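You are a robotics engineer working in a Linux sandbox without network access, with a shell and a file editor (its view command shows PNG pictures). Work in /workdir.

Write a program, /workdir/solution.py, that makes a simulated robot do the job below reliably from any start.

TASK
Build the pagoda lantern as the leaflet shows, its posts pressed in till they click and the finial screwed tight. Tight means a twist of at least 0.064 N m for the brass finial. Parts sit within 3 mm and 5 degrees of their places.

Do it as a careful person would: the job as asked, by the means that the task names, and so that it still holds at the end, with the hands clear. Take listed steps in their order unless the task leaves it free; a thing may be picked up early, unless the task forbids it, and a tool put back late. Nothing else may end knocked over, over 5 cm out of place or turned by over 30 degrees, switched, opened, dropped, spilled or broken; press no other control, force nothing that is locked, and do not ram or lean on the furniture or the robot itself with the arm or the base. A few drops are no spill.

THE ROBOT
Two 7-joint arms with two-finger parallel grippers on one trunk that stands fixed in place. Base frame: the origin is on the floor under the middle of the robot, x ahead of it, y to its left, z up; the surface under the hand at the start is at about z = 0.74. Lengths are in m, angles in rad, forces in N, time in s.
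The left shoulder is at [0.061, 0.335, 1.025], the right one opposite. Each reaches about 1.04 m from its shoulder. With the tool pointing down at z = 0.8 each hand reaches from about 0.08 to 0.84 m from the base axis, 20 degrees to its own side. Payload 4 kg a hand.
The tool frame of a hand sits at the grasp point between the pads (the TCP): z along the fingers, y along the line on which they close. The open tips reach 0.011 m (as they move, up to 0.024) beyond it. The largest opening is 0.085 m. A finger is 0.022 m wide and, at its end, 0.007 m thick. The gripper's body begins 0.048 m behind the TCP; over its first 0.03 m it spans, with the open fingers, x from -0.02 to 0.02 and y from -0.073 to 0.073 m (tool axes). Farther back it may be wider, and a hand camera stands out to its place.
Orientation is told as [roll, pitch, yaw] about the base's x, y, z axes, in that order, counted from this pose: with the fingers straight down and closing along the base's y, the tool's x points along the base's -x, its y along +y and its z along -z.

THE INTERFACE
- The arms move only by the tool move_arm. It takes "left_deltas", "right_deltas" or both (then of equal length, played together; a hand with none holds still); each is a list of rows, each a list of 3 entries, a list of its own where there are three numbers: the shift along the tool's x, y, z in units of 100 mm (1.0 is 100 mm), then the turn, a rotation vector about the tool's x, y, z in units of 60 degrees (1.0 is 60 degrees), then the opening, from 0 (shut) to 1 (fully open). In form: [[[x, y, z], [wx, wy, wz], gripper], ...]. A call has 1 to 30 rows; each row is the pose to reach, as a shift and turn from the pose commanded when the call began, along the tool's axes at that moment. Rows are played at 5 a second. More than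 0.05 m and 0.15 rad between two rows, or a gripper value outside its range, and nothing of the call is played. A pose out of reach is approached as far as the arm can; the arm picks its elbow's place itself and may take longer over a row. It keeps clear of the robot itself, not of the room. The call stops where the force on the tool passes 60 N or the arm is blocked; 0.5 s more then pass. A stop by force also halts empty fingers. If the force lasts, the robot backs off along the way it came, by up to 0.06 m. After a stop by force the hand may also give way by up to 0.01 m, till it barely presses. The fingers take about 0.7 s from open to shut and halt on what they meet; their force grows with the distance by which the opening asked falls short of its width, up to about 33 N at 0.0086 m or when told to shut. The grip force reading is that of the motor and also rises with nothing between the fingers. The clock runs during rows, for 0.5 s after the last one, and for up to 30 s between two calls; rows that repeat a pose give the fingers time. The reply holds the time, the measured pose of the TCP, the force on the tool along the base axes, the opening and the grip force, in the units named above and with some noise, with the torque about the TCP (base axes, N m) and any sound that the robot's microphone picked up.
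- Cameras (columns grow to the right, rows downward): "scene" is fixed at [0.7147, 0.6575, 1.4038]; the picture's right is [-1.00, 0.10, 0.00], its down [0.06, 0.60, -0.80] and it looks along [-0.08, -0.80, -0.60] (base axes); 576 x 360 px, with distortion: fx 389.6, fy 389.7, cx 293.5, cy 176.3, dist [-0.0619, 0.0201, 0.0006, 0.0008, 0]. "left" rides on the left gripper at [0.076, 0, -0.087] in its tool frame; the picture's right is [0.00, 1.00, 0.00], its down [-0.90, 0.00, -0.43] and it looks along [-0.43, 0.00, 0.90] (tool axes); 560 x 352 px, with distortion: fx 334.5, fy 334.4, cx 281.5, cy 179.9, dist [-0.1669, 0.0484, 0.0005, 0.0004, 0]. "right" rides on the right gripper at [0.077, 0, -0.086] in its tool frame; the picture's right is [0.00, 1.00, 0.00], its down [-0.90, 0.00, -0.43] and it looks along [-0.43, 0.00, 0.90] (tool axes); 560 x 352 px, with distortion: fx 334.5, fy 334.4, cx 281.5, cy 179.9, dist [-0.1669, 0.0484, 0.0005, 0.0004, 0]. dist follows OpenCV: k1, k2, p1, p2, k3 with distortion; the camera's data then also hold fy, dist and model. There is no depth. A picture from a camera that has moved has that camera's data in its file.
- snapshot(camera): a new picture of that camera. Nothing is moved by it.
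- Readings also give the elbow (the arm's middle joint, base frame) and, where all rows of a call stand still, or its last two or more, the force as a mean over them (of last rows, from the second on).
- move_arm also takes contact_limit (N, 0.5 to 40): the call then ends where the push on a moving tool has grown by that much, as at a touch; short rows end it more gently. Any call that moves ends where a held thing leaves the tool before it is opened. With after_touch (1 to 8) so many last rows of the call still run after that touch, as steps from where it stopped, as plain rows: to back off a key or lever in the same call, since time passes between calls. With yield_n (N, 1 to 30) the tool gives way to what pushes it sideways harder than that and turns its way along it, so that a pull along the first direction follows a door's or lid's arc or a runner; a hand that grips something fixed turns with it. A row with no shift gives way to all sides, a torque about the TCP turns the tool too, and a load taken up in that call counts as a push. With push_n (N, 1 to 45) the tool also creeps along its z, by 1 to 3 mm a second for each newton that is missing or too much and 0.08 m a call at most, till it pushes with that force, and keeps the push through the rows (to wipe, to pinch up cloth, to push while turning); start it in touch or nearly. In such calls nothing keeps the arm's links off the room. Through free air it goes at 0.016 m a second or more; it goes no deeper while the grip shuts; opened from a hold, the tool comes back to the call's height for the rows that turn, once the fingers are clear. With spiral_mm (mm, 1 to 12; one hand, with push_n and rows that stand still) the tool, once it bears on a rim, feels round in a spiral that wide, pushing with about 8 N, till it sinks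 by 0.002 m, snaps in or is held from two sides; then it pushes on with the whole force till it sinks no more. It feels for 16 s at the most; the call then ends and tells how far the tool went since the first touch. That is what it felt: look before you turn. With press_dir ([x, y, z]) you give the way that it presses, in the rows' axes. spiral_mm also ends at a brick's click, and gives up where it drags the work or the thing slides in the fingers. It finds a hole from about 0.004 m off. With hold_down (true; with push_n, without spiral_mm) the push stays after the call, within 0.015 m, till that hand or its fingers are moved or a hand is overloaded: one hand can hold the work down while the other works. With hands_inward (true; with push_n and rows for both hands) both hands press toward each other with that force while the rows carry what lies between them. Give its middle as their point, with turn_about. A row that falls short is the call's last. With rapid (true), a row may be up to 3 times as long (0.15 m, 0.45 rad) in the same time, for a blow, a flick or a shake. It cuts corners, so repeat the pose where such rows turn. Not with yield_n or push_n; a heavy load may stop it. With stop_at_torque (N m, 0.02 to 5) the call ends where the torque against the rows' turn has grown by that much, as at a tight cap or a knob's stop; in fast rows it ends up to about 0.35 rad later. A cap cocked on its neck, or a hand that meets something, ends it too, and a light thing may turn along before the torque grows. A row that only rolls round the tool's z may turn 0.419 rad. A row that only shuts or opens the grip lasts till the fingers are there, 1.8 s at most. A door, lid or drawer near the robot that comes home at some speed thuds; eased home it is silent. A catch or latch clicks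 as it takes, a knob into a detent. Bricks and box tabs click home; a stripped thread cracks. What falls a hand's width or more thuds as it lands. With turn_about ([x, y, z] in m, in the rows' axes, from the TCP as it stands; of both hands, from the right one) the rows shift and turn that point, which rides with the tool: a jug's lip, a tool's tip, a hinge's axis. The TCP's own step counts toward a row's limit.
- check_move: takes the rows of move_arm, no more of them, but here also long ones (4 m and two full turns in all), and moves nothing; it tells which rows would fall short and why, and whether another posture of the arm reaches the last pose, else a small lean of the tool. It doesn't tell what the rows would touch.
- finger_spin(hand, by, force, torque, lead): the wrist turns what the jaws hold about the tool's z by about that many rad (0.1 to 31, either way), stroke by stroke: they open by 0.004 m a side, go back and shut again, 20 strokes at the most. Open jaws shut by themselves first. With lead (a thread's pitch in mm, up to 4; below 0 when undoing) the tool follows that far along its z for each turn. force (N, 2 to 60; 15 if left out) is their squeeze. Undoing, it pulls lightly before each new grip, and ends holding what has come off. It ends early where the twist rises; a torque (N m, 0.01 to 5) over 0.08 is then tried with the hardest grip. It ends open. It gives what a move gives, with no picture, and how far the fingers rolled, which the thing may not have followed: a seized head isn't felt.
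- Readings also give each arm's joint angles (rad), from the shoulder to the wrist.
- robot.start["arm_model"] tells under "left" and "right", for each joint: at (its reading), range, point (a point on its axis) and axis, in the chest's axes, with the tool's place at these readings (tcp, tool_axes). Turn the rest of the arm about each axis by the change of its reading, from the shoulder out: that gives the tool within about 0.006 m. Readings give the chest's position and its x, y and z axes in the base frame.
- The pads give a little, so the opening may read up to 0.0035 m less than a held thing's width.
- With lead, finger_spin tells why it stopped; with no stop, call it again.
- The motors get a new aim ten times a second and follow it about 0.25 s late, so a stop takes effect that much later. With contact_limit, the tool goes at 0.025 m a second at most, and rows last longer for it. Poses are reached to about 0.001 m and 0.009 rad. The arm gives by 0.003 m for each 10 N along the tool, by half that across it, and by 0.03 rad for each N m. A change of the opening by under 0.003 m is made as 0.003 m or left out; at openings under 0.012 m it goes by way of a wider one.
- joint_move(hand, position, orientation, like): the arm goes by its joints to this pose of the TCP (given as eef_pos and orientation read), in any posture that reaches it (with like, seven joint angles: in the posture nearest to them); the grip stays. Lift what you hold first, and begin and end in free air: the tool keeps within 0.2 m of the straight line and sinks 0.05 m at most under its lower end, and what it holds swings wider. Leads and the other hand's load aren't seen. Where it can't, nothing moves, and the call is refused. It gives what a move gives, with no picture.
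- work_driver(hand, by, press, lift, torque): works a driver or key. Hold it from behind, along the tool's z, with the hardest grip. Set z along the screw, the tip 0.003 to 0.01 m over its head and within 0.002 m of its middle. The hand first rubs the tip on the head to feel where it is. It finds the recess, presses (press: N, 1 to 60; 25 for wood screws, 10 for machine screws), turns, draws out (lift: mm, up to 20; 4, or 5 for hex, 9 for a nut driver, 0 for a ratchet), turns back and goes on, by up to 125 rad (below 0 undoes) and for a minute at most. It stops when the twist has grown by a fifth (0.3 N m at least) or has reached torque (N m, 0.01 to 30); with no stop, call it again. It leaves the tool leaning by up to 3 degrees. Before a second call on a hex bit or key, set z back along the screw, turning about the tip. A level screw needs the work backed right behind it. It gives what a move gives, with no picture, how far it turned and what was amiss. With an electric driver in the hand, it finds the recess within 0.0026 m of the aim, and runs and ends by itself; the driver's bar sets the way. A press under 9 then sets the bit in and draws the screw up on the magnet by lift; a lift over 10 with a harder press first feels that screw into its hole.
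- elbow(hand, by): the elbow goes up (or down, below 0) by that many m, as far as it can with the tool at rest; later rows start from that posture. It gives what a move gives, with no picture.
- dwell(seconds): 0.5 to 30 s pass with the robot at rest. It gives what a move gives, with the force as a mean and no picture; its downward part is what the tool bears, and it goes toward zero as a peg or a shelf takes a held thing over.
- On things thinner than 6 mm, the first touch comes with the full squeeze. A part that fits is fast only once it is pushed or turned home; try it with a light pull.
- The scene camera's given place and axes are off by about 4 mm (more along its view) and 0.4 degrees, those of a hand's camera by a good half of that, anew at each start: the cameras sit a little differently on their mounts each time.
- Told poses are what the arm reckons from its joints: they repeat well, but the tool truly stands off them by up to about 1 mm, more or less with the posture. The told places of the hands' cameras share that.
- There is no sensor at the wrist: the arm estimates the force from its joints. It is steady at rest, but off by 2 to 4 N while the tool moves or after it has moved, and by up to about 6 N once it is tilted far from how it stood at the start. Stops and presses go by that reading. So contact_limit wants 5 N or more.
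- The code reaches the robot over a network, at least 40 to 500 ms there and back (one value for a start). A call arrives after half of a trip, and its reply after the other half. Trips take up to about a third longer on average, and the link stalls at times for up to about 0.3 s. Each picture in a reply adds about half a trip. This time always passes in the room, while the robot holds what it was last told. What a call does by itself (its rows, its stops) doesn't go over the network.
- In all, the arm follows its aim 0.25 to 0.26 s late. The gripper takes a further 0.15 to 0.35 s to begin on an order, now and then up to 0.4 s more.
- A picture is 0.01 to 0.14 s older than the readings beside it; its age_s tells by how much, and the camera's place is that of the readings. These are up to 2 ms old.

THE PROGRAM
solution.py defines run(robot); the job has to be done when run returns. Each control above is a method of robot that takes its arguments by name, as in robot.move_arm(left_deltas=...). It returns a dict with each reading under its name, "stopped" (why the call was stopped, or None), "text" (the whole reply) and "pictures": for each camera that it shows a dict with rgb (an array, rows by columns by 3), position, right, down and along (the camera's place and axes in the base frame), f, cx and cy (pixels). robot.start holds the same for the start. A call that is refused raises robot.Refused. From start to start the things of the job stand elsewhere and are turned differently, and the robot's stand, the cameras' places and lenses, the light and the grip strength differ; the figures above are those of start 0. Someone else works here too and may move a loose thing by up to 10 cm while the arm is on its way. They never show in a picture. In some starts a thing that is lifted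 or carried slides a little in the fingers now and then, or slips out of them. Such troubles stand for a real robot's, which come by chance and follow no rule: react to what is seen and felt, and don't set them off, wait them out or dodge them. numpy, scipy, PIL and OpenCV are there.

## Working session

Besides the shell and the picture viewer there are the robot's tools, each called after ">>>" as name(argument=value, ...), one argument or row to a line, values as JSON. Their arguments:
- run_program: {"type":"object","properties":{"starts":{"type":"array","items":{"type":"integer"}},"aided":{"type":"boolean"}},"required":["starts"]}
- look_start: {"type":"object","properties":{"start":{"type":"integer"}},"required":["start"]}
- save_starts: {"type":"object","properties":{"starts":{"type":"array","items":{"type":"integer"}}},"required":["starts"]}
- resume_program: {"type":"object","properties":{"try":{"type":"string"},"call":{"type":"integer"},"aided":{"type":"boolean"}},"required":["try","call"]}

Start 0 reads:
time_s: 0.0
left_eef_pos: [0.5342, 0.0992, 1.0086]
left_orientation: [0.0, 0.0, -0.001]
left_contact_force: [0.0, 0.0, 0.0]
left_torque: [0.0, 0.0, 0.0]
left_opening: 0.0851
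left_grip_force: 0.0
left_joint angles: [0.173, 0.606, -0.518, 1.218, 0.29, 1.391, 2.478]
left_elbow: [0.294, 0.2948, 1.3731]
right_eef_pos: [0.5721, -0.3735, 1.0013]
right_orientation: [-0.002, 0.0, -0.002]
right_contact_force: [0.0, 0.0, 0.0]
right_torque: [0.0, 0.0, 0.0]
right_opening: 0.0851
right_grip_force: 0.2
right_joint angles: [0.412, 0.628, 0.911, 1.325, -0.489, 1.415, -2.667]
right_elbow: [0.294, -0.237, 1.3621]
chest position: [-0.0001, 0.0003, 1.0249]
chest axes: [[1.0, -0.0004, 0.0], [0.0004, 1.0, 0.0], [0.0, 0.0, 1.0]]
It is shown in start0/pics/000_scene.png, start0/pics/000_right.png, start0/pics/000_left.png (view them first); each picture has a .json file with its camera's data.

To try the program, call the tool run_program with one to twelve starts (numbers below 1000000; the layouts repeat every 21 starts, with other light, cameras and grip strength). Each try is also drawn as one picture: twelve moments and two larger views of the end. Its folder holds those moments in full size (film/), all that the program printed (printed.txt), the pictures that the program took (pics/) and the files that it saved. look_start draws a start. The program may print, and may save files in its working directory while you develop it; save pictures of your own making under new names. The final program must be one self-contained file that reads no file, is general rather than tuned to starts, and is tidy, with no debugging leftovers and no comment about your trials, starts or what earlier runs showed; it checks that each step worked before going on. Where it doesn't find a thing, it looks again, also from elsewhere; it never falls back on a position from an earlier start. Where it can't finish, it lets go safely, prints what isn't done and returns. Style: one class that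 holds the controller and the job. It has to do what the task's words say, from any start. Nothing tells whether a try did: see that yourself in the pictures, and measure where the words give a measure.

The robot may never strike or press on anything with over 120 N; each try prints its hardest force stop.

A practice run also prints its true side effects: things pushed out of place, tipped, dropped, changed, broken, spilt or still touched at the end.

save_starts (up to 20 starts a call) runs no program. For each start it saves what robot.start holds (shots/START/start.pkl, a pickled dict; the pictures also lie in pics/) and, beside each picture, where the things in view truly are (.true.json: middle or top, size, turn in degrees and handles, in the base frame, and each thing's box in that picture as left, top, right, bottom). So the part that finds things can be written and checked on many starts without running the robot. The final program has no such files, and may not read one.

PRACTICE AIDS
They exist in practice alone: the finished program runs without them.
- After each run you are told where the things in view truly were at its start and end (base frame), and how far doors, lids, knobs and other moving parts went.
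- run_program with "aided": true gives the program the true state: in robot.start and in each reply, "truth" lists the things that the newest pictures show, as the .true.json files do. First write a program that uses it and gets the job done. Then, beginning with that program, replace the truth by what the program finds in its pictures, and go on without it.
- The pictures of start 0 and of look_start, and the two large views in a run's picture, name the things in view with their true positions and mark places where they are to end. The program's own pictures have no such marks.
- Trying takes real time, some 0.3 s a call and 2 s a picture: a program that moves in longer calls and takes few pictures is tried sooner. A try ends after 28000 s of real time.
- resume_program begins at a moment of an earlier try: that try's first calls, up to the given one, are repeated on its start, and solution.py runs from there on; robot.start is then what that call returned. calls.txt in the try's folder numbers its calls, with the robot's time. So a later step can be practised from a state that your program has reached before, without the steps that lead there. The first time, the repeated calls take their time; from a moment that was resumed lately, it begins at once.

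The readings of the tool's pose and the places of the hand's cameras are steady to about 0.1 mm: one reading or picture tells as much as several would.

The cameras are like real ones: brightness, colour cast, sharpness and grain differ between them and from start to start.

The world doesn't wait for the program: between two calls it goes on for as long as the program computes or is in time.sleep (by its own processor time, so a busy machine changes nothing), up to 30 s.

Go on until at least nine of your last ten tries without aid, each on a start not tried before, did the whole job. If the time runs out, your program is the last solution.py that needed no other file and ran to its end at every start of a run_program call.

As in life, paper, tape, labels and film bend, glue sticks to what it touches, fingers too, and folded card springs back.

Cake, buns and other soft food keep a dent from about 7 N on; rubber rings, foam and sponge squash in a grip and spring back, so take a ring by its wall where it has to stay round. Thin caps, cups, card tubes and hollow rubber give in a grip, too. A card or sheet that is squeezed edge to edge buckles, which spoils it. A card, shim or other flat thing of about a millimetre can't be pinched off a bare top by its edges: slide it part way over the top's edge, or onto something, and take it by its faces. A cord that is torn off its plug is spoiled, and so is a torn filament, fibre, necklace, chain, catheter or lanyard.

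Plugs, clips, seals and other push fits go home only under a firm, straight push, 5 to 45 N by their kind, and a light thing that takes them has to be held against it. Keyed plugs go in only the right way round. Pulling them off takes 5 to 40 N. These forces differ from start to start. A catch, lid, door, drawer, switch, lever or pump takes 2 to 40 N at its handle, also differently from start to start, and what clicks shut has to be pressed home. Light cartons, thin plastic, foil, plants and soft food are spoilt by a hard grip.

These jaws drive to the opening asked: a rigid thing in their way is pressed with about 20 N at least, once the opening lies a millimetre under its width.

```bash
cd /workdir; ls -laR . | head -50; cat start0/pics/*.json; nproc; free -g; python3 -V; pip list 2>/dev/null
```

```text
.:
total 16
drwxr-xr-x  4 agent agent 4096 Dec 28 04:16 .
drwxr-xr-x 22 root  root  4096 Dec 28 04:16 ..
drwxr-xr-x  2 agent agent 4096 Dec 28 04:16 pics
drwxr-xr-x  3 agent agent 4096 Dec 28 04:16 start0

./pics:
total 8
drwxr-xr-x 2 agent agent 4096 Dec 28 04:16 .
drwxr-xr-x 4 agent agent 4096 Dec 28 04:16 ..

./start0:
total 12
drwxr-xr-x 3 agent agent 4096 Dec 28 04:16 .
drwxr-xr-x 4 agent agent 4096 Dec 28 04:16 ..
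drwxr-xr-x 2 agent agent 4096 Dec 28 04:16 pics

./start0/pics:
total 888
drwxr-xr-x 2 agent agent   4096 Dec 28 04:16 .
drwxr-xr-x 3 agent agent   4096 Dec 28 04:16 ..
-rw-r--r-- 1 agent agent    271 Jan  1  1970 000_left.json
-rw-r--r-- 1 agent agent 240655 Jan  1  1970 000_left.png
-rw-r--r-- 1 agent agent    274 Jan  1  1970 000_right.json
-rw-r--r-- 1 agent agent 285120 Jan  1  1970 000_right.png
-rw-r--r-- 1 agent agent    276 Jan  1  1970 000_scene.json
-rw-r--r-- 1 agent agent 360130 Jan  1  1970 000_scene.png
{"position": [0.458, 0.1, 1.0956], "right": [0.0017, 1.0, -0.0004], "down": [0.9021, -0.0014, 0.4315], "along": [0.4315, -0.0011, -0.9021], "f": 334.5, "cx": 281.5, "cy": 179.9, "fy": 334.4, "dist": [-0.1669, 0.0484, 0.0005, 0.0004, 0], "model": "radial", "age_s": 0.037}{"position": [0.4957, -0.3735, 1.0875], "right": [0.0017, 1.0, -0.0012], "down": [0.9019, -0.0011, 0.432], "along": [0.432, -0.0018, -0.9019], "f": 334.5, "cx": 281.5, "cy": 179.9, "fy": 334.4, "dist": [-0.1669, 0.0484, 0.0005, 0.0004, 0], "model": "radial", "age_s": 0.037}{"position": [0.7147, 0.6575, 1.4038], "right": [-0.9954, 0.0956, 0.0], "down": [0.0574, 0.5979, -0.7995], "along": [-0.0764, -0.7958, -0.6007], "f": 389.6, "cx": 293.5, "cy": 176.3, "fy": 389.7, "dist": [-0.0619, 0.0201, 0.0006, 0.0008, 0], "model": "radial", "age_s": 0.032}2
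               total        used        free      shared  buff/cache   available
Mem:               3           0           3           0           0           3
Swap:              0           0           0
Python 3.13.15
```

View /workdir/start0/pics/000_scene.png

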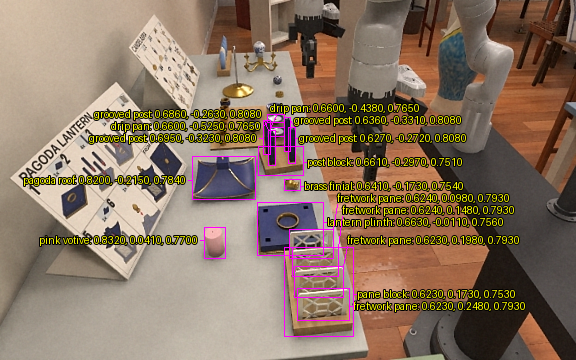

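View /workdir/start0/pics/000_right.png

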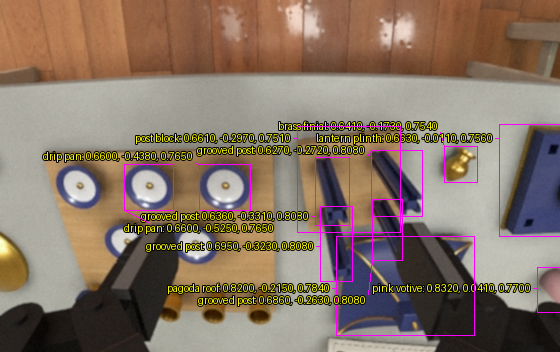

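View /workdir/start0/pics/000_left.png

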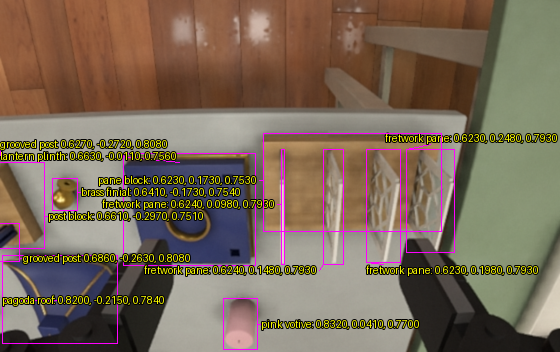

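>>> save_starts(
  starts=[0,1,2,3,4,5,6,7,8,9,10,11,12,13,14,15,16,17,18,19],
)

```text
shots/0: start.pkl, pics/000_scene.true.json, pics/000_right.true.json, pics/000_left.true.json
shots/1: start.pkl, pics/000_scene.true.json, pics/000_right.true.json, pics/000_left.true.json
shots/2: start.pkl, pics/000_scene.true.json, pics/000_right.true.json, pics/000_left.true.json
shots/3: start.pkl, pics/000_scene.true.json, pics/000_right.true.json, pics/000_left.true.json
shots/4: start.pkl, pics/000_scene.true.json, pics/000_right.true.json, pics/000_left.true.json
shots/5: start.pkl, pics/000_scene.true.json, pics/000_right.true.json, pics/000_left.true.json
shots/6: start.pkl, pics/000_scene.true.json, pics/000_right.true.json, pics/000_left.true.json
shots/7: start.pkl, pics/000_scene.true.json, pics/000_right.true.json, pics/000_left.true.json
shots/8: start.pkl, pics/000_scene.true.json, pics/000_right.true.json, pics/000_left.true.json
shots/9: start.pkl, pics/000_scene.true.json, pics/000_right.true.json, pics/000_left.true.json
shots/10: start.pkl, pics/000_scene.true.json, pics/000_right.true.json, pics/000_left.true.json
shots/11: start.pkl, pics/000_scene.true.json, pics/000_right.true.json, pics/000_left.true.json
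shots/12: start.pkl, pics/000_scene.true.json, pics/000_right.true.json, pics/000_left.true.json
shots/13: start.pkl, pics/000_scene.true.json, pics/000_right.true.json, pics/000_left.true.json
shots/14: start.pkl, pics/000_scene.true.json, pics/000_right.true.json, pics/000_left.true.json
shots/15: start.pkl, pics/000_scene.true.json, pics/000_right.true.json, pics/000_left.true.json
shots/16: start.pkl, pics/000_scene.true.json, pics/000_right.true.json, pics/000_left.true.json
shots/17: start.pkl, pics/000_scene.true.json, pics/000_right.true.json, pics/000_left.true.json
shots/18: start.pkl, pics/000_scene.true.json, pics/000_right.true.json, pics/000_left.true.json
shots/19: start.pkl, pics/000_scene.true.json, pics/000_right.true.json, pics/000_left.true.json
```

>>> look_start(
  start=1,
)

```text
time_s: 0.0
left_eef_pos: [0.4915, 0.232, 1.0477]
left_orientation: [0.0, 0.0, 0.0]
left_contact_force: [0.0, 0.0, 0.0]
left_torque: [0.0, 0.0, 0.0]
left_opening: 0.0851
left_grip_force: 0.1
left_joint angles: [-0.288, 0.428, -0.777, 1.436, 0.3, 1.398, 2.646]
left_elbow: [0.2219, 0.3852, 1.409]
right_eef_pos: [0.4813, -0.254, 1.0394]
right_orientation: [0.0, -0.002, -0.002]
right_contact_force: [0.0, 0.0, 0.0]
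right_torque: [0.0, 0.0, 0.0]
right_opening: 0.0851
right_grip_force: 0.0
right_joint angles: [-0.586, 0.628, -1.339, 1.499, 0.613, 1.494, 2.386]
right_elbow: [0.256, -0.4729, 1.3691]
chest position: [0.0001, 0.0001, 1.0249]
chest axes: [[1.0, -0.0004, 0.0], [0.0004, 1.0, 0.0], [0.0, 0.0, 1.0]]
pictures: runs/002_start1/pics/000_scene.png, runs/002_start1/pics/000_right.png, runs/002_start1/pics/000_left.png
```

```bash
cd /workdir; ls -R shots/0 runs; for f in shots/0/pics/*.true.json; do echo $f; cat $f; echo; done; python3 -c "
import pickle
s=pickle.load(open('shots/0/start.pkl','rb'))
for k,v in s.items():
    if k!='pictures': print(k,':',v)
for k,v in s['pictures'].items(): print(k,{a:(b if a!='rgb' else b.shape) for a,b in v.items()})
"; python3 -c "import cv2,scipy,numpy,PIL; print(cv2.__version__,scipy.__version__,numpy.__version__,PIL.__version__)"; python3 -c "import matplotlib"; python3 -c "import mujoco"; which gcc g++
```

```text
runs:
002_start1

runs/002_start1:
pics

runs/002_start1/pics:
000_left.json
000_left.png
000_right.json
000_right.png
000_scene.json
000_scene.png

shots/0:
pics
start.pkl

shots/0/pics:
000_left.json
000_left.png
000_left.true.json
000_right.json
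000_right.png
000_right.true.json
000_scene.json
000_scene.png
000_scene.true.json
shots/0/pics/000_left.true.json
{"time_s": 0.0, "things": [{"name": "lantern plinth", "centre": [0.663, -0.011, 0.756], "size": [0.144, 0.144, 0.033], "yaw": -179.0, "tilt": 0, "foot_top_z": [0.74, 0.773], "box": [123, 153, 255, 265]}, {"name": "fretwork pane", "centre": [0.623, 0.248, 0.793], "size": [0.091, 0.003, 0.094], "yaw": 0.0, "tilt": 0, "foot_top_z": [0.746, 0.84], "box": [406, 149, 454, 252]}, {"name": "fretwork pane", "centre": [0.623, 0.198, 0.793], "size": [0.091, 0.003, 0.094], "yaw": 0.0, "tilt": 0, "foot_top_z": [0.746, 0.84], "box": [366, 149, 400, 262]}, {"name": "fretwork pane", "centre": [0.624, 0.148, 0.793], "size": [0.091, 0.003, 0.094], "yaw": 0.0, "tilt": 0, "foot_top_z": [0.746, 0.84], "box": [323, 149, 343, 264]}, {"name": "fretwork pane", "centre": [0.624, 0.098, 0.793], "size": [0.091, 0.003, 0.094], "yaw": 0.0, "tilt": 0, "foot_top_z": [0.746, 0.84], "box": [281, 149, 284, 264]}, {"name": "pink votive", "centre": [0.832, 0.041, 0.77], "size": [0.04, 0.04, 0.06], "yaw": 165.0, "tilt": 0, "foot_top_z": [0.74, 0.8], "box": [223, 298, 257, 349]}, {"name": "pagoda roof", "centre": [0.82, -0.215, 0.784], "size": [0.16, 0.16, 0.089], "yaw": -90.0, "tilt": 0, "foot_top_z": [0.74, 0.829], "box": [2, 255, 117, 343]}, {"name": "grooved post", "centre": [0.627, -0.272, 0.808], "size": [0.016, 0.016, 0.117], "yaw": -82.0, "tilt": 0, "foot_top_z": [0.75, 0.867], "box": [-14, 183, -3, 201]}, {"name": "grooved post", "centre": [0.636, -0.331, 0.808], "size": [0.016, 0.016, 0.117], "yaw": -82.0, "tilt": 0, "foot_top_z": [0.75, 0.867]}, {"name": "grooved post", "centre": [0.695, -0.323, 0.808], "size": [0.016, 0.016, 0.117], "yaw": -82.0, "tilt": 0, "foot_top_z": [0.75, 0.867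]}, {"name": "grooved post", "centre": [0.686, -0.263, 0.808], "size": [0.016, 0.016, 0.117], "yaw": -82.0, "tilt": 0, "foot_top_z": [0.75, 0.867], "box": [-13, 223, 19, 261]}, {"name": "brass finial", "centre": [0.641, -0.173, 0.754], "size": [0.027, 0.027, 0.04], "yaw": 152.0, "tilt": 85, "foot_top_z": [0.739, 0.769], "box": [52, 178, 77, 210]}, {"name": "drip pan", "centre": [0.66, -0.438, 0.765], "size": [0.056, 0.053, 0.01], "yaw": -90.0, "tilt": 0, "foot_top_z": [0.76, 0.77]}, {"name": "post block", "centre": [0.661, -0.297, 0.751], "size": [0.11, 0.11, 0.022], "yaw": -82.0, "tilt": 0, "foot_top_z": [0.74, 0.762], "box": [-14, 162, 44, 248]}, {"name": "pane block", "centre": [0.623, 0.173, 0.753], "size": [0.19, 0.11, 0.026], "yaw": -90.0, "tilt": 0, "foot_top_z": [0.74, 0.766], "box": [263, 133, 441, 231]}, {"name": "drip pan", "centre": [0.66, -0.525, 0.765], "size": [0.056, 0.053, 0.01], "yaw": -90.0, "tilt": 0, "foot_top_z": [0.76, 0.77]}]}
shots/0/pics/000_right.true.json
{"time_s": 0.0, "things": [{"name": "lantern plinth", "centre": [0.663, -0.011, 0.756], "size": [0.144, 0.144, 0.033], "yaw": -179.0, "tilt": 0, "foot_top_z": [0.74, 0.773], "box": [499, 124, 577, 236]}, {"name": "fretwork pane", "centre": [0.623, 0.248, 0.793], "size": [0.091, 0.003, 0.094], "yaw": 0.0, "tilt": 0, "foot_top_z": [0.746, 0.84]}, {"name": "fretwork pane", "centre": [0.623, 0.198, 0.793], "size": [0.091, 0.003, 0.094], "yaw": 0.0, "tilt": 0, "foot_top_z": [0.746, 0.84]}, {"name": "fretwork pane", "centre": [0.624, 0.148, 0.793], "size": [0.091, 0.003, 0.094], "yaw": 0.0, "tilt": 0, "foot_top_z": [0.746, 0.84]}, {"name": "fretwork pane", "centre": [0.624, 0.098, 0.793], "size": [0.091, 0.003, 0.094], "yaw": 0.0, "tilt": 0, "foot_top_z": [0.746, 0.84]}, {"name": "pink votive", "centre":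 [0.832, 0.041, 0.77], "size": [0.04, 0.04, 0.06], "yaw": 165.0, "tilt": 0, "foot_top_z": [0.74, 0.8], "box": [537, 267, 576, 312]}, {"name": "pagoda roof", "centre": [0.82, -0.215, 0.784], "size": [0.16, 0.16, 0.089], "yaw": -90.0, "tilt": 0, "foot_top_z": [0.74, 0.829], "box": [336, 236, 474, 335]}, {"name": "grooved post", "centre": [0.627, -0.272, 0.808], "size": [0.016, 0.016, 0.117], "yaw": -82.0, "tilt": 0, "foot_top_z": [0.75, 0.867], "box": [371, 150, 422, 216]}, {"name": "grooved post", "centre": [0.636, -0.331, 0.808], "size": [0.016, 0.016, 0.117], "yaw": -82.0, "tilt": 0, "foot_top_z": [0.75, 0.867], "box": [315, 157, 349, 225]}, {"name": "grooved post", "centre": [0.695, -0.323, 0.808], "size": [0.016, 0.016, 0.117], "yaw": -82.0, "tilt": 0, "foot_top_z": [0.75, 0.867], "box": [320, 206, 352, 281]}, {"name": "grooved post", "centre": [0.686, -0.263, 0.808], "size": [0.016, 0.016, 0.117], "yaw": -82.0, "tilt": 0, "foot_top_z": [0.75, 0.867], "box": [372, 199, 402, 260]}, {"name": "brass finial", "centre": [0.641, -0.173, 0.754], "size": [0.027, 0.027, 0.04], "yaw": 152.0, "tilt": 85, "foot_top_z": [0.739, 0.769], "box": [444, 146, 477, 182]}, {"name": "drip pan", "centre": [0.66, -0.438, 0.765], "size": [0.056, 0.053, 0.01], "yaw": -90.0, "tilt": 0, "foot_top_z": [0.76, 0.77], "box": [199, 164, 250, 210]}, {"name": "post block", "centre": [0.661, -0.297, 0.751], "size": [0.11, 0.11, 0.022], "yaw": -82.0, "tilt": 0, "foot_top_z": [0.74, 0.762], "box": [297, 126, 400, 232]}, {"name": "pane block", "centre": [0.623, 0.173, 0.753], "size": [0.19, 0.11, 0.026], "yaw": -90.0, "tilt": 0, "foot_top_z": [0.74, 0.766]}, {"name": "drip pan", "centre": [0.66, -0.525, 0.765], "size": [0.056, 0.053, 0.01], "yaw": -90.0, "tilt": 0, "foot_top_z": [0.76, 0.77], "box": [124,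 164, 173, 210]}]}
shots/0/pics/000_scene.true.json
{"time_s": 0.0, "things": [{"name": "lantern plinth", "centre": [0.663, -0.011, 0.756], "size": [0.144, 0.144, 0.033], "yaw": -179.0, "tilt": 0, "foot_top_z": [0.74, 0.773], "box": [257, 202, 323, 255]}, {"name": "fretwork pane", "centre": [0.623, 0.248, 0.793], "size": [0.091, 0.003, 0.094], "yaw": 0.0, "tilt": 0, "foot_top_z": [0.746, 0.84], "box": [297, 288, 349, 320]}, {"name": "fretwork pane", "centre": [0.623, 0.198, 0.793], "size": [0.091, 0.003, 0.094], "yaw": 0.0, "tilt": 0, "foot_top_z": [0.746, 0.84], "box": [294, 266, 343, 297]}, {"name": "fretwork pane", "centre": [0.624, 0.148, 0.793], "size": [0.091, 0.003, 0.094], "yaw": 0.0, "tilt": 0, "foot_top_z": [0.746, 0.84], "box": [292, 247, 338, 276]}, {"name": "fretwork pane", "centre": [0.624, 0.098, 0.793], "size": [0.091, 0.003, 0.094], "yaw": 0.0, "tilt": 0, "foot_top_z": [0.746, 0.84], "box": [289, 229, 333, 258]}, {"name": "pink votive", "centre": [0.832, 0.041, 0.77], "size": [0.04, 0.04, 0.06], "yaw": 165.0, "tilt": 0, "foot_top_z": [0.74, 0.8], "box": [204, 227, 225, 258]}, {"name": "pagoda roof", "centre": [0.82, -0.215, 0.784], "size": [0.16, 0.16, 0.089], "yaw": -90.0, "tilt": 0, "foot_top_z": [0.74, 0.829], "box": [192, 156, 255, 199]}, {"name": "grooved post", "centre": [0.627, -0.272, 0.808], "size": [0.016, 0.016, 0.117], "yaw": -82.0, "tilt": 0, "foot_top_z": [0.75, 0.867], "box": [288, 127, 295, 163]}, {"name": "grooved post", "centre": [0.636, -0.331, 0.808], "size": [0.016, 0.016, 0.117], "yaw": -82.0, "tilt": 0, "foot_top_z": [0.75, 0.867], "box": [284, 117, 290, 151]}, {"name": "grooved post", "centre": [0.695, -0.323, 0.808], "size": [0.016, 0.016, 0.117], "yaw": -82.0, "tilt": 0, "foot_top_z": [0.75, 0.867], "box": [263, 120, 270, 154]},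 {"name": "grooved post", "centre": [0.686, -0.263, 0.808], "size": [0.016, 0.016, 0.117], "yaw": -82.0, "tilt": 0, "foot_top_z": [0.75, 0.867], "box": [268, 130, 275, 165]}, {"name": "brass finial", "centre": [0.641, -0.173, 0.754], "size": [0.027, 0.027, 0.04], "yaw": 152.0, "tilt": 85, "foot_top_z": [0.739, 0.769], "box": [284, 179, 300, 190]}, {"name": "drip pan", "centre": [0.66, -0.438, 0.765], "size": [0.056, 0.053, 0.01], "yaw": -90.0, "tilt": 0, "foot_top_z": [0.76, 0.77], "box": [270, 127, 284, 136]}, {"name": "post block", "centre": [0.661, -0.297, 0.751], "size": [0.11, 0.11, 0.022], "yaw": -82.0, "tilt": 0, "foot_top_z": [0.74, 0.762], "box": [258, 146, 303, 175]}, {"name": "pane block", "centre": [0.623, 0.173, 0.753], "size": [0.19, 0.11, 0.026], "yaw": -90.0, "tilt": 0, "foot_top_z": [0.74, 0.766], "box": [284, 247, 353, 336]}, {"name": "drip pan", "centre": [0.66, -0.525, 0.765], "size": [0.056, 0.053, 0.01], "yaw": -90.0, "tilt": 0, "foot_top_z": [0.76, 0.77], "box": [267, 114, 284, 122]}]}
stopped : None
text : time_s: 0.0
left_eef_pos: [0.5342, 0.0992, 1.0086]
left_orientation: [0.0, 0.0, -0.001]
left_contact_force: [0.0, 0.0, 0.0]
left_torque: [0.0, 0.0, 0.0]
left_opening: 0.0851
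left_grip_force: 0.0
left_joint angles: [0.173, 0.606, -0.518, 1.218, 0.29, 1.391, 2.478]
left_elbow: [0.294, 0.2948, 1.3731]
right_eef_pos: [0.5721, -0.3735, 1.0013]
right_orientation: [-0.002, 0.0, -0.002]
right_contact_force: [0.0, 0.0, 0.0]
right_torque: [0.0, 0.0, 0.0]
right_opening: 0.0851
right_grip_force: 0.2
right_joint angles: [0.412, 0.628, 0.911, 1.325, -0.489, 1.415, -2.667]
right_elbow: [0.294, -0.237, 1.3621]
chest position: [-0.0001, 0.0003, 1.0249]
chest axes: [[1.0, -0.0004, 0.0], [0.0004, 1.0, 0.0], [0.0, 0.0, 1.0]]
time_s : 0.0
left_eef_pos : [0.5342, 0.0992, 1.0086]
left_orientation : [0.0, 0.0, -0.001]
left_contact_force : [0.0, 0.0, 0.0]
left_torque : [0.0, 0.0, 0.0]
left_opening : 0.0851
left_grip_force : 0.0
left_joint angles : [0.173, 0.606, -0.518, 1.218, 0.29, 1.391, 2.478]
left_elbow : [0.294, 0.2948, 1.3731]
right_eef_pos : [0.5721, -0.3735, 1.0013]
right_orientation : [-0.002, 0.0, -0.002]
right_contact_force : [0.0, 0.0, 0.0]
right_torque : [0.0, 0.0, 0.0]
right_opening : 0.0851
right_grip_force : 0.2
right_joint angles : [0.412, 0.628, 0.911, 1.325, -0.489, 1.415, -2.667]
right_elbow : [0.294, -0.237, 1.3621]
chest position : [-0.0001, 0.0003, 1.0249]
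chest axes : [[1.0, -0.0004, 0.0], [0.0004, 1.0, 0.0], [0.0, 0.0, 1.0]]
arm_model : {'left': {'at': [0.17226, 0.60528, -0.51801, 1.21737, 0.29025, 1.3905, 2.47819], 'range': [[-3.05433, 3.05433], [-2.19911, 2.19911], [-3.05433, 3.05433], [0.03491, 2.53073], [-3.05433, 3.05433], [-2.04204, 2.04204], [-3.05433, 3.05433]], 'point': [[0.06, 0.33, -0.1284], [0.0609, 0.3353, 0.0], [0.1799, 0.3211, 0.173], [0.2944, 0.2955, 0.3478], [0.4523, 0.1641, 0.3123], [0.5343, 0.0997, 0.2933], [0.5342, 0.0996, 0.1259]], 'axis': [[0.0, 0.0, -1.0], [0.1715, 0.9852, 0.0], [0.5605, -0.0976, 0.8224], [0.5502, 0.7861, -0.2817], [0.7747, -0.6064, -0.1791], [0.6164, 0.7875, -0.0001], [0.0001, -0.0002, -1.0]], 'slides': [False, False, False, False, False, False, False], 'tcp': [0.5342, 0.0995, -0.0162], 'tool_axes': [[-1.0, 0.0006, -0.0001], [0.0006, 1.0, -0.0002], [0.0001, -0.0002, -1.0]]}, 'right': {'at': [0.41207, 0.62919, 0.91071, 1.3254, -0.48922, 1.41564, -2.66739], 'range': [[-3.05433, 3.05433], [-2.19911, 2.19911], [-3.05433, 3.05433], [0.03491, 2.53073], [-3.05433, 3.05433], [-2.04204, 2.04204], [-3.05433, 3.05433]], 'point': [[0.06, -0.33, -0.1284], [0.0622, -0.3349, 0.0], [0.1782, -0.2912, 0.1701], [0.2938, -0.2364, 0.3372], [0.479, -0.3255, 0.3023], [0.5722, -0.3732, 0.286], [0.5724, -0.3732, 0.1185]], 'axis': [[0.0, 0.0, 1.0], [-0.4004, 0.9163, 0.0], [-0.5392, -0.2356, -0.8085], [0.3397, 0.8176, -0.4649], [-0.8785, 0.4523, 0.1536], [0.4577, 0.8891, -0.0005], [-0.0007, 0.0009, 1.0]], 'slides': [False, False, False, False, False, False, False], 'tcp': [0.5725, -0.3733, -0.0235], 'tool_axes': [[-1.0, 0.0011, -0.0007], [0.0011, 1.0, -0.0009], [0.0007, -0.0009, -1.0]]}}
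scene {'position': array([0.7147, 0.6575, 1.4038]), 'right': array([-0.9954,  0.0956,  0.    ]), 'down': array([ 0.0574,  0.5979, -0.7995]), 'along': array([-0.0764, -0.7958, -0.6007]), 'f': 389.6, 'cx': 293.5, 'cy': 176.3, 'fy': 389.7, 'dist': array([-0.0619,  0.0201,  0.0006,  0.0008,  0.    ]), 'model': 'radial', 'age_s': 0.032, 'rgb': (360, 576, 3)}
right {'position': array([ 0.4957, -0.3735,  1.0875]), 'right': array([ 0.0017,  1.    , -0.0012]), 'down': array([ 0.9019, -0.0011,  0.432 ]), 'along': array([ 0.432 , -0.0018, -0.9019]), 'f': 334.5, 'cx': 281.5, 'cy': 179.9, 'fy': 334.4, 'dist': array([-0.1669,  0.0484,  0.0005,  0.0004,  0.    ]), 'model': 'radial', 'age_s': 0.037, 'rgb': (352, 560, 3)}
left {'position': array([0.458 , 0.1   , 1.0956]), 'right': array([ 1.7e-03,  1.0e+00, -4.0e-04]), 'down': array([ 0.9021, -0.0014,  0.4315]), 'along': array([ 0.4315, -0.0011, -0.9021]), 'f': 334.5, 'cx': 281.5, 'cy': 179.9, 'fy': 334.4, 'dist': array([-0.1669,  0.0484,  0.0005,  0.0004,  0.    ]), 'model': 'radial', 'age_s': 0.037, 'rgb': (352, 560, 3)}
4.12.0 1.16.1 2.3.5 12.3.0Traceback (most recent call last):
  File "<string>", line 1, in <module>
    import matplotlib
ModuleNotFoundError: No module named 'matplotlib'
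which: no gcc in (/usr/local/sbin:/usr/local/bin:/usr/sbin:/usr/bin:/sbin:/bin)
which: no g++ in (/usr/local/sbin:/usr/local/bin:/usr/sbin:/usr/bin:/sbin:/bin)
```

View /workdir/runs/002_start1/pics/000_scene.png

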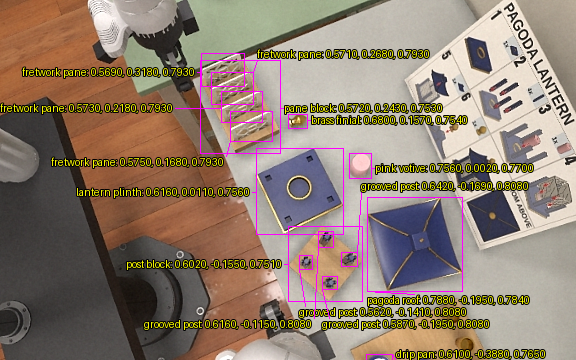

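```bash
cd /workdir; mkdir -p view; cat > sheet.py <<'E'
import pickle,cv2,numpy as np,sys
def load(i): return pickle.load(open(f'shots/{i}/start.pkl','rb'))
for cam in ['scene','left','right']:
  for part in range(2):
    ims=[]
    for i in range(part*10,part*10+10):
        im=load(i)['pictures'][cam]['rgb'][:,:,::-1].copy()
        im=cv2.resize(im,(576,360))
        cv2.putText(im,str(i),(5,25),0,0.9,(0,0,255),2)
        ims.append(im)
    ims+= [np.zeros_like(ims[0])]*2
    cv2.imwrite(f'view/sheet_{cam}_{part}.png',np.vstack([np.hstack(ims[r*3:r*3+3]) for r in range(4)]))
E
python3 sheet.py; python3 - <<'E'
import json,pickle
for i in range(20):
    t=json.load(open(f'/workdir/shots/{i}/pics/000_scene.true.json'))['things']
    s=pickle.load(open(f'/workdir/shots/{i}/start.pkl','rb'))
    print(i,'cam',s['pictures']['scene']['position'],s['pictures']['scene']['rgb'].shape,s['pictures']['left']['rgb'].shape, s['left_eef_pos'],s['right_eef_pos'])
    for x in t:
        if x['name'] in('fretwork pane','grooved post'): continue
        print('   ',x['name'],x['centre'],x['size'],x['yaw'],x['tilt'],x['foot_top_z'])
E
```

```text
0 cam [0.7147 0.6575 1.4038] (360, 576, 3) (352, 560, 3) [0.5342, 0.0992, 1.0086] [0.5721, -0.3735, 1.0013]
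    lantern plinth [0.663, -0.011, 0.756] [0.144, 0.144, 0.033] -179.0 0 [0.74, 0.773]
    pink votive [0.832, 0.041, 0.77] [0.04, 0.04, 0.06] 165.0 0 [0.74, 0.8]
    pagoda roof [0.82, -0.215, 0.784] [0.16, 0.16, 0.089] -90.0 0 [0.74, 0.829]
    brass finial [0.641, -0.173, 0.754] [0.027, 0.027, 0.04] 152.0 85 [0.739, 0.769]
    drip pan [0.66, -0.438, 0.765] [0.056, 0.053, 0.01] -90.0 0 [0.76, 0.77]
    post block [0.661, -0.297, 0.751] [0.11, 0.11, 0.022] -82.0 0 [0.74, 0.762]
    pane block [0.623, 0.173, 0.753] [0.19, 0.11, 0.026] -90.0 0 [0.74, 0.766]
    drip pan [0.66, -0.525, 0.765] [0.056, 0.053, 0.01] -90.0 0 [0.76, 0.77]
1 cam [ 0.5258 -0.1835  1.7368] (360, 576, 3) (352, 560, 3) [0.4915, 0.232, 1.0477] [0.4813, -0.254, 1.0394]
    lantern plinth [0.616, 0.011, 0.756] [0.144, 0.144, 0.033] -88.0 0 [0.74, 0.773]
    pink votive [0.756, 0.002, 0.77] [0.04, 0.04, 0.06] 48.0 0 [0.74, 0.8]
    pagoda roof [0.788, -0.195, 0.784] [0.16, 0.16, 0.089] -101.0 0 [0.74, 0.829]
    brass finial [0.68, 0.157, 0.754] [0.027, 0.027, 0.04] 174.0 85 [0.739, 0.769]
    pane block [0.572, 0.243, 0.753] [0.19, 0.11, 0.026] -88.0 0 [0.74, 0.766]
    post block [0.602, -0.155, 0.751] [0.11, 0.11, 0.022] -65.0 0 [0.74, 0.762]
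    drip pan [0.61, -0.388, 0.765] [0.056, 0.053, 0.01] -90.0 0 [0.76, 0.77]
    drip pan [0.61, -0.475, 0.765] [0.056, 0.053, 0.01] -90.0 0 [0.76, 0.77]
2 cam [0.4013 0.9758 1.4867] (360, 576, 3) (352, 560, 3) [0.5258, 0.1368, 1.03] [0.4797, -0.2559, 1.0581]
    lantern plinth [0.655, -0.021, 0.756] [0.144, 0.144, 0.033] -84.0 0 [0.74, 0.773]
    pink votive [0.743, 0.214, 0.77] [0.04, 0.04, 0.06] 68.0 0 [0.74, 0.8]
    pagoda roof [0.817, -0.225, 0.784] [0.16, 0.16, 0.089] -78.0 0 [0.74, 0.829]
    brass finial [0.817, 0.001, 0.754] [0.027, 0.027, 0.04] -147.0 85 [0.739, 0.769]
    pane block [0.633, 0.184, 0.753] [0.19, 0.11, 0.026] -84.0 0 [0.74, 0.766]
    post block [0.639, -0.191, 0.751] [0.11, 0.11, 0.022] -105.0 0 [0.74, 0.762]
    drip pan [0.66, -0.438, 0.765] [0.056, 0.053, 0.01] -90.0 0 [0.76, 0.77]
    drip pan [0.66, -0.525, 0.765] [0.056, 0.053, 0.01] -90.0 0 [0.76, 0.77]
3 cam [ 0.4509 -0.652   1.4196] (360, 576, 3) (352, 560, 3) [0.5059, 0.198, 1.0189] [0.4912, -0.2341, 1.0712]
    lantern plinth [0.613, 0.019, 0.756] [0.144, 0.144, 0.033] -92.0 0 [0.74, 0.773]
    pink votive [0.751, 0.138, 0.77] [0.04, 0.04, 0.06] 112.0 0 [0.74, 0.8]
    pagoda roof [0.784, -0.181, 0.784] [0.16, 0.16, 0.089] -96.0 0 [0.74, 0.829]
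    brass finial [0.739, -0.04, 0.754] [0.027, 0.027, 0.04] 71.0 85 [0.739, 0.769]
    pane block [0.618, 0.218, 0.753] [0.19, 0.11, 0.026] -91.0 0 [0.74, 0.766]
    post block [0.592, -0.228, 0.751] [0.11, 0.11, 0.022] -72.0 0 [0.74, 0.762]
    drip pan [0.61, -0.388, 0.765] [0.056, 0.053, 0.01] -90.0 0 [0.76, 0.77]
    drip pan [0.61, -0.475, 0.765] [0.056, 0.053, 0.01] -90.0 0 [0.76, 0.77]
4 cam [ 0.5454 -0.6789  1.3928] (360, 576, 3) (352, 560, 3) [0.4933, 0.2275, 1.0009] [0.5157, -0.169, 0.9996]
    lantern plinth [0.765, 0.21, 0.756] [0.144, 0.144, 0.033] 6.0 0 [0.74, 0.773]
    pink votive [0.569, -0.103, 0.77] [0.04, 0.04, 0.06] -32.0 0 [0.74, 0.8]
    pagoda roof [0.713, -0.008, 0.784] [0.16, 0.16, 0.089] -98.0 0 [0.74, 0.829]
    brass finial [0.578, 0.051, 0.754] [0.027, 0.027, 0.04] 111.0 85 [0.739, 0.769]
    post block [0.602, -0.211, 0.751] [0.11, 0.11, 0.022] -89.0 0 [0.74, 0.762]
    pane block [0.595, 0.25, 0.753] [0.19, 0.11, 0.026] -93.0 0 [0.74, 0.766]
    drip pan [0.61, -0.338, 0.765] [0.056, 0.053, 0.01] -90.0 0 [0.76, 0.77]
    drip pan [0.61, -0.425, 0.765] [0.056, 0.053, 0.01] -90.0 0 [0.76, 0.77]
5 cam [0.5197 0.5289 1.5403] (360, 576, 3) (352, 560, 3) [0.5051, 0.2, 1.0014] [0.5403, -0.3194, 0.999]
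    lantern plinth [0.705, 0.017, 0.756] [0.144, 0.144, 0.033] -79.0 0 [0.74, 0.773]
    pink votive [0.739, 0.249, 0.77] [0.04, 0.04, 0.06] 15.0 0 [0.74, 0.8]
    pagoda roof [0.814, -0.204, 0.784] [0.16, 0.16, 0.089] -94.0 0 [0.74, 0.829]
    brass finial [0.611, -0.284, 0.754] [0.027, 0.027, 0.04] 111.0 85 [0.739, 0.769]
    drip pan [0.66, -0.388, 0.765] [0.056, 0.053, 0.01] -90.0 0 [0.76, 0.77]
    pane block [0.631, 0.238, 0.753] [0.19, 0.11, 0.026] -92.0 0 [0.74, 0.766]
    drip pan [0.66, -0.475, 0.765] [0.056, 0.053, 0.01] -90.0 0 [0.76, 0.77]
    post block [0.632, -0.162, 0.751] [0.11, 0.11, 0.022] -100.0 0 [0.74, 0.762]
6 cam [ 0.5754 -0.4632  1.6097] (360, 576, 3) (352, 560, 3) [0.5195, 0.2506, 0.9935] [0.5095, -0.1897, 1.0103]
    lantern plinth [0.632, 0.127, 0.756] [0.144, 0.144, 0.033] -93.0 0 [0.74, 0.773]
    pink votive [0.779, 0.292, 0.77] [0.04, 0.04, 0.06] -7.0 0 [0.74, 0.8]
    pagoda roof [0.775, -0.102, 0.784] [0.16, 0.16, 0.089] -86.0 0 [0.74, 0.829]
    brass finial [0.515, 0.198, 0.754] [0.027, 0.027, 0.04] 123.0 85 [0.739, 0.769]
    pane block [0.59, 0.327, 0.753] [0.19, 0.11, 0.026] -89.0 0 [0.74, 0.766]
    post block [0.596, -0.133, 0.751] [0.11, 0.11, 0.022] -103.0 0 [0.74, 0.762]
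    drip pan [0.61, -0.288, 0.765] [0.056, 0.053, 0.01] -90.0 0 [0.76, 0.77]
    drip pan [0.61, -0.375, 0.765] [0.056, 0.053, 0.01] -90.0 0 [0.76, 0.77]
7 cam [0.629  0.6047 1.576 ] (360, 576, 3) (352, 560, 3) [0.4328, 0.1552, 1.0836] [0.5089, -0.1908, 1.019]
    lantern plinth [0.676, 0.069, 0.756] [0.144, 0.144, 0.033] -84.0 0 [0.74, 0.773]
    pink votive [0.717, 0.296, 0.77] [0.04, 0.04, 0.06] 146.0 0 [0.74, 0.8]
    pagoda roof [0.743, -0.141, 0.784] [0.16, 0.16, 0.089] -78.0 0 [0.74, 0.829]
    brass finial [0.79, 0.242, 0.754] [0.027, 0.027, 0.04] -110.0 85 [0.739, 0.769]
    post block [0.569, -0.196, 0.751] [0.11, 0.11, 0.022] -87.0 0 [0.74, 0.762]
    drip pan [0.61, -0.338, 0.765] [0.056, 0.053, 0.01] -90.0 0 [0.76, 0.77]
    drip pan [0.61, -0.425, 0.765] [0.056, 0.053, 0.01] -90.0 0 [0.76, 0.77]
    drip pan [0.688, -0.381, 0.765] [0.056, 0.053, 0.01] -90.0 0 [0.76, 0.77]
8 cam [0.4151 0.6672 1.3601] (360, 576, 3) (352, 560, 3) [0.4307, 0.1603, 1.0722] [0.447, -0.3091, 1.0829]
    lantern plinth [0.71, -0.023, 0.756] [0.144, 0.144, 0.033] 85.0 0 [0.74, 0.773]
    pink votive [0.805, 0.119, 0.77] [0.04, 0.04, 0.06] -171.0 0 [0.74, 0.8]
    pagoda roof [0.768, -0.224, 0.784] [0.16, 0.16, 0.089] -92.0 0 [0.74, 0.829]
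    brass finial [0.592, -0.179, 0.754] [0.027, 0.027, 0.04] -99.0 85 [0.739, 0.769]
    pane block [0.601, 0.189, 0.753] [0.19, 0.11, 0.026] -87.0 0 [0.74, 0.766]
    post block [0.598, -0.285, 0.751] [0.11, 0.11, 0.022] -97.0 0 [0.74, 0.762]
    drip pan [0.61, -0.438, 0.765] [0.056, 0.053, 0.01] -90.0 0 [0.76, 0.77]
    drip pan [0.61, -0.525, 0.765] [0.056, 0.053, 0.01] -90.0 0 [0.76, 0.77]
9 cam [ 0.3522 -0.9343  1.4977] (360, 576, 3) (352, 560, 3) [0.5064, 0.1973, 1.0088] [0.4235, -0.1795, 1.0728]
    lantern plinth [0.59, 0.001, 0.756] [0.144, 0.144, 0.033] -8.0 0 [0.74, 0.773]
    pink votive [0.697, 0.153, 0.77] [0.04, 0.04, 0.06] -145.0 0 [0.74, 0.8]
    pagoda roof [0.786, -0.157, 0.784] [0.16, 0.16, 0.089] -87.0 0 [0.74, 0.829]
    brass finial [0.772, 0.145, 0.754] [0.027, 0.027, 0.04] 129.0 85 [0.739, 0.769]
    pane block [0.589, 0.288, 0.753] [0.19, 0.11, 0.026] -93.0 0 [0.74, 0.766]
    post block [0.591, -0.176, 0.751] [0.11, 0.11, 0.022] -71.0 0 [0.74, 0.762]
    drip pan [0.61, -0.338, 0.765] [0.056, 0.053, 0.01] -90.0 0 [0.76, 0.77]
    drip pan [0.61, -0.425, 0.765] [0.056, 0.053, 0.01] -90.0 0 [0.76, 0.77]
10 cam [0.4528 0.5022 1.5411] (360, 576, 3) (352, 560, 3) [0.4371, 0.1443, 1.0563] [0.4842, -0.2466, 0.9955]
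    lantern plinth [0.645, -0.032, 0.756] [0.144, 0.144, 0.033] -104.0 0 [0.74, 0.773]
    pink votive [0.746, 0.145, 0.77] [0.04, 0.04, 0.06] 173.0 0 [0.74, 0.8]
    pagoda roof [0.77, -0.215, 0.784] [0.16, 0.16, 0.089] -90.0 0 [0.74, 0.829]
    brass finial [0.786, 0.05, 0.754] [0.027, 0.027, 0.04] -43.0 85 [0.739, 0.769]
    post block [0.606, -0.251, 0.751] [0.11, 0.11, 0.022] -84.0 0 [0.74, 0.762]
    drip pan [0.61, -0.438, 0.765] [0.056, 0.053, 0.01] -90.0 0 [0.76, 0.77]
    pane block [0.597, 0.178, 0.753] [0.19, 0.11, 0.026] -90.0 0 [0.74, 0.766]
    drip pan [0.61, -0.525, 0.765] [0.056, 0.053, 0.01] -90.0 0 [0.76, 0.77]
11 cam [0.677  0.6992 1.3918] (360, 576, 3) (352, 560, 3) [0.4954, 0.2233, 1.017] [0.5426, -0.314, 0.9963]
    lantern plinth [0.642, 0.024, 0.756] [0.144, 0.144, 0.033] -91.0 0 [0.74, 0.773]
    pink votive [0.837, 0.073, 0.77] [0.04, 0.04, 0.06] 19.0 0 [0.74, 0.8]
    pagoda roof [0.815, -0.126, 0.784] [0.16, 0.16, 0.089] -93.0 0 [0.74, 0.829]
    brass finial [0.764, 0.174, 0.754] [0.027, 0.027, 0.04] -116.0 85 [0.739, 0.769]
    drip pan [0.66, -0.388, 0.765] [0.056, 0.053, 0.01] -90.0 0 [0.76, 0.77]
    post block [0.618, -0.215, 0.751] [0.11, 0.11, 0.022] -89.0 0 [0.74, 0.762]
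    pane block [0.645, 0.219, 0.753] [0.19, 0.11, 0.026] -83.0 0 [0.74, 0.766]
    drip pan [0.66, -0.475, 0.765] [0.056, 0.053, 0.01] -90.0 0 [0.76, 0.77]
12 cam [ 0.4244 -1.0327  1.4985] (360, 576, 3) (352, 560, 3) [0.4948, 0.2232, 1.0217] [0.4338, -0.1522, 1.063]
    lantern plinth [0.651, 0.014, 0.756] [0.144, 0.144, 0.033] -175.0 0 [0.74, 0.773]
    pink votive [0.785, 0.021, 0.77] [0.04, 0.04, 0.06] -6.0 0 [0.74, 0.8]
    pagoda roof [0.836, -0.179, 0.784] [0.16, 0.16, 0.089] -88.0 0 [0.74, 0.829]
    brass finial [0.693, -0.285, 0.754] [0.027, 0.027, 0.04] -83.0 85 [0.739, 0.769]
    pane block [0.636, 0.231, 0.753] [0.19, 0.11, 0.026] -97.0 0 [0.74, 0.766]
    post block [0.65, -0.153, 0.751] [0.11, 0.11, 0.022] -69.0 0 [0.74, 0.762]
    drip pan [0.66, -0.388, 0.765] [0.056, 0.053, 0.01] -90.0 0 [0.76, 0.77]
13 cam [0.0448 0.7286 2.1481] (360, 576, 3) (352, 560, 3) [0.5385, 0.0688, 1.0723] [0.4928, -0.3457, 1.0165]
    lantern plinth [0.595, -0.106, 0.756] [0.144, 0.144, 0.033] -92.0 0 [0.74, 0.773]
    pink votive [0.814, 0.135, 0.77] [0.04, 0.04, 0.06] -135.0 0 [0.74, 0.8]
    pagoda roof [0.773, -0.263, 0.784] [0.16, 0.16, 0.089] -90.0 0 [0.74, 0.829]
    brass finial [0.713, -0.042, 0.754] [0.027, 0.027, 0.04] -106.0 85 [0.739, 0.769]
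    post block [0.596, -0.348, 0.751] [0.11, 0.11, 0.022] -85.0 0 [0.74, 0.762]
    drip pan [0.61, -0.488, 0.765] [0.056, 0.053, 0.01] -90.0 0 [0.76, 0.77]
    pane block [0.595, 0.095, 0.753] [0.19, 0.11, 0.026] -94.0 0 [0.74, 0.766]
    drip pan [0.61, -0.575, 0.765] [0.056, 0.053, 0.01] -90.0 0 [0.76, 0.77]
14 cam [ 0.3571 -0.5499  1.4688] (360, 576, 3) (352, 560, 3) [0.5078, 0.1952, 1.0141] [0.4315, -0.1595, 1.0608]
    lantern plinth [0.722, 0.076, 0.756] [0.144, 0.144, 0.033] 174.0 0 [0.74, 0.773]
    pink votive [0.848, 0.183, 0.77] [0.04, 0.04, 0.06] 171.0 0 [0.74, 0.8]
    pagoda roof [0.747, -0.118, 0.784] [0.16, 0.16, 0.089] -91.0 0 [0.74, 0.829]
    brass finial [0.551, 0.093, 0.754] [0.027, 0.027, 0.04] 121.0 85 [0.739, 0.769]
    pane block [0.617, 0.274, 0.753] [0.19, 0.11, 0.026] -96.0 0 [0.74, 0.766]
    post block [0.578, -0.169, 0.751] [0.11, 0.11, 0.022] -97.0 0 [0.74, 0.762]
    drip pan [0.61, -0.338, 0.765] [0.056, 0.053, 0.01] -90.0 0 [0.76, 0.77]
    drip pan [0.61, -0.425, 0.765] [0.056, 0.053, 0.01] -90.0 0 [0.76, 0.77]
15 cam [ 0.4377 -0.5526  1.3817] (360, 576, 3) (352, 560, 3) [0.5287, 0.3367, 0.987] [0.5262, -0.1338, 1.0131]
    lantern plinth [0.677, 0.11, 0.756] [0.144, 0.144, 0.033] -84.0 0 [0.74, 0.773]
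    pink votive [0.711, 0.334, 0.77] [0.04, 0.04, 0.06] -91.0 0 [0.74, 0.8]
    pagoda roof [0.762, -0.107, 0.784] [0.16, 0.16, 0.089] -84.0 0 [0.74, 0.829]
    brass finial [0.815, 0.092, 0.754] [0.027, 0.027, 0.04] -52.0 85 [0.739, 0.769]
    pane block [0.593, 0.327, 0.753] [0.19, 0.11, 0.026] -89.0 0 [0.74, 0.766]
    post block [0.596, -0.108, 0.751] [0.11, 0.11, 0.022] -93.0 0 [0.74, 0.762]
    drip pan [0.61, -0.288, 0.765] [0.056, 0.053, 0.01] -90.0 0 [0.76, 0.77]
    drip pan [0.688, -0.331, 0.765] [0.056, 0.053, 0.01] -90.0 0 [0.76, 0.77]
16 cam [0.4771 0.5101 1.5086] (360, 576, 3) (352, 560, 3) [0.4573, 0.0469, 0.9856] [0.4471, -0.309, 1.0683]
    lantern plinth [0.64, -0.07, 0.756] [0.144, 0.144, 0.033] -92.0 0 [0.74, 0.773]
    pink votive [0.772, -0.013, 0.77] [0.04, 0.04, 0.06] 60.0 0 [0.74, 0.8]
    pagoda roof [0.783, -0.279, 0.784] [0.16, 0.16, 0.089] -64.0 0 [0.74, 0.829]
    brass finial [0.762, -0.096, 0.754] [0.027, 0.027, 0.04] -106.0 85 [0.739, 0.769]
    pane block [0.577, 0.14, 0.753] [0.19, 0.11, 0.026] -93.0 0 [0.74, 0.766]
    post block [0.59, -0.346, 0.751] [0.11, 0.11, 0.022] -84.0 0 [0.74, 0.762]
    drip pan [0.61, -0.488, 0.765] [0.056, 0.053, 0.01] -90.0 0 [0.76, 0.77]
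    drip pan [0.61, -0.575, 0.765] [0.056, 0.053, 0.01] -90.0 0 [0.76, 0.77]
17 cam [ 0.3167 -0.9106  1.6398] (360, 576, 3) (352, 560, 3) [0.5149, 0.1738, 0.9854] [0.4846, -0.2455, 1.0448]
    lantern plinth [0.644, -0.011, 0.756] [0.144, 0.144, 0.033] -90.0 0 [0.74, 0.773]
    pink votive [0.695, 0.154, 0.77] [0.04, 0.04, 0.06] -117.0 0 [0.74, 0.8]
    pagoda roof [0.772, -0.205, 0.784] [0.16, 0.16, 0.089] -85.0 0 [0.74, 0.829]
    brass finial [0.791, -0.057, 0.754] [0.027, 0.027, 0.04] -110.0 85 [0.739, 0.769]
    pane block [0.584, 0.195, 0.753] [0.19, 0.11, 0.026] -93.0 0 [0.74, 0.766]
    post block [0.604, -0.184, 0.751] [0.11, 0.11, 0.022] -104.0 0 [0.74, 0.762]
    drip pan [0.61, -0.438, 0.765] [0.056, 0.053, 0.01] -90.0 0 [0.76, 0.77]
    drip pan [0.61, -0.525, 0.765] [0.056, 0.053, 0.01] -90.0 0 [0.76, 0.77]
18 cam [ 0.481  -0.6984  1.5324] (360, 576, 3) (352, 560, 3) [0.4542, 0.0715, 1.049] [0.4963, -0.3835, 1.0032]
    lantern plinth [0.603, -0.083, 0.756] [0.144, 0.144, 0.033] -84.0 0 [0.74, 0.773]
    pink votive [0.832, 0.057, 0.77] [0.04, 0.04, 0.06] 80.0 0 [0.74, 0.8]
    pagoda roof [0.788, -0.302, 0.784] [0.16, 0.16, 0.089] -96.0 0 [0.74, 0.829]
    brass finial [0.773, -0.137, 0.754] [0.027, 0.027, 0.04] 119.0 85 [0.739, 0.769]
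    post block [0.602, -0.307, 0.751] [0.11, 0.11, 0.022] -102.0 0 [0.74, 0.762]
    drip pan [0.61, -0.488, 0.765] [0.056, 0.053, 0.01] -90.0 0 [0.76, 0.77]
    drip pan [0.61, -0.575, 0.765] [0.056, 0.053, 0.01] -90.0 0 [0.76, 0.77]
    drip pan [0.688, -0.531, 0.765] [0.056, 0.053, 0.01] -90.0 0 [0.76, 0.77]
19 cam [0.5339 0.9267 1.6502] (360, 576, 3) (352, 560, 3) [0.3697, 0.6872, 0.9916] [0.5035, -0.2027, 1.0407]
    lantern plinth [0.729, 0.126, 0.756] [0.144, 0.144, 0.033] -100.0 0 [0.74, 0.773]
    pink votive [0.874, 0.074, 0.77] [0.04, 0.04, 0.06] 51.0 0 [0.74, 0.8]
    pagoda roof [0.825, -0.086, 0.784] [0.16, 0.16, 0.089] -94.0 0 [0.74, 0.829]
    brass finial [0.582, -0.265, 0.754] [0.027, 0.027, 0.04] -109.0 85 [0.739, 0.769]
    drip pan [0.66, -0.288, 0.765] [0.056, 0.053, 0.01] -90.0 0 [0.76, 0.77]
    post block [0.655, -0.083, 0.751] [0.11, 0.11, 0.022] -97.0 0 [0.74, 0.762]
    drip pan [0.66, -0.375, 0.765] [0.056, 0.053, 0.01] -90.0 0 [0.76, 0.77]
    drip pan [0.738, -0.331, 0.765] [0.056, 0.053, 0.01] -90.0 0 [0.76, 0.77]
```

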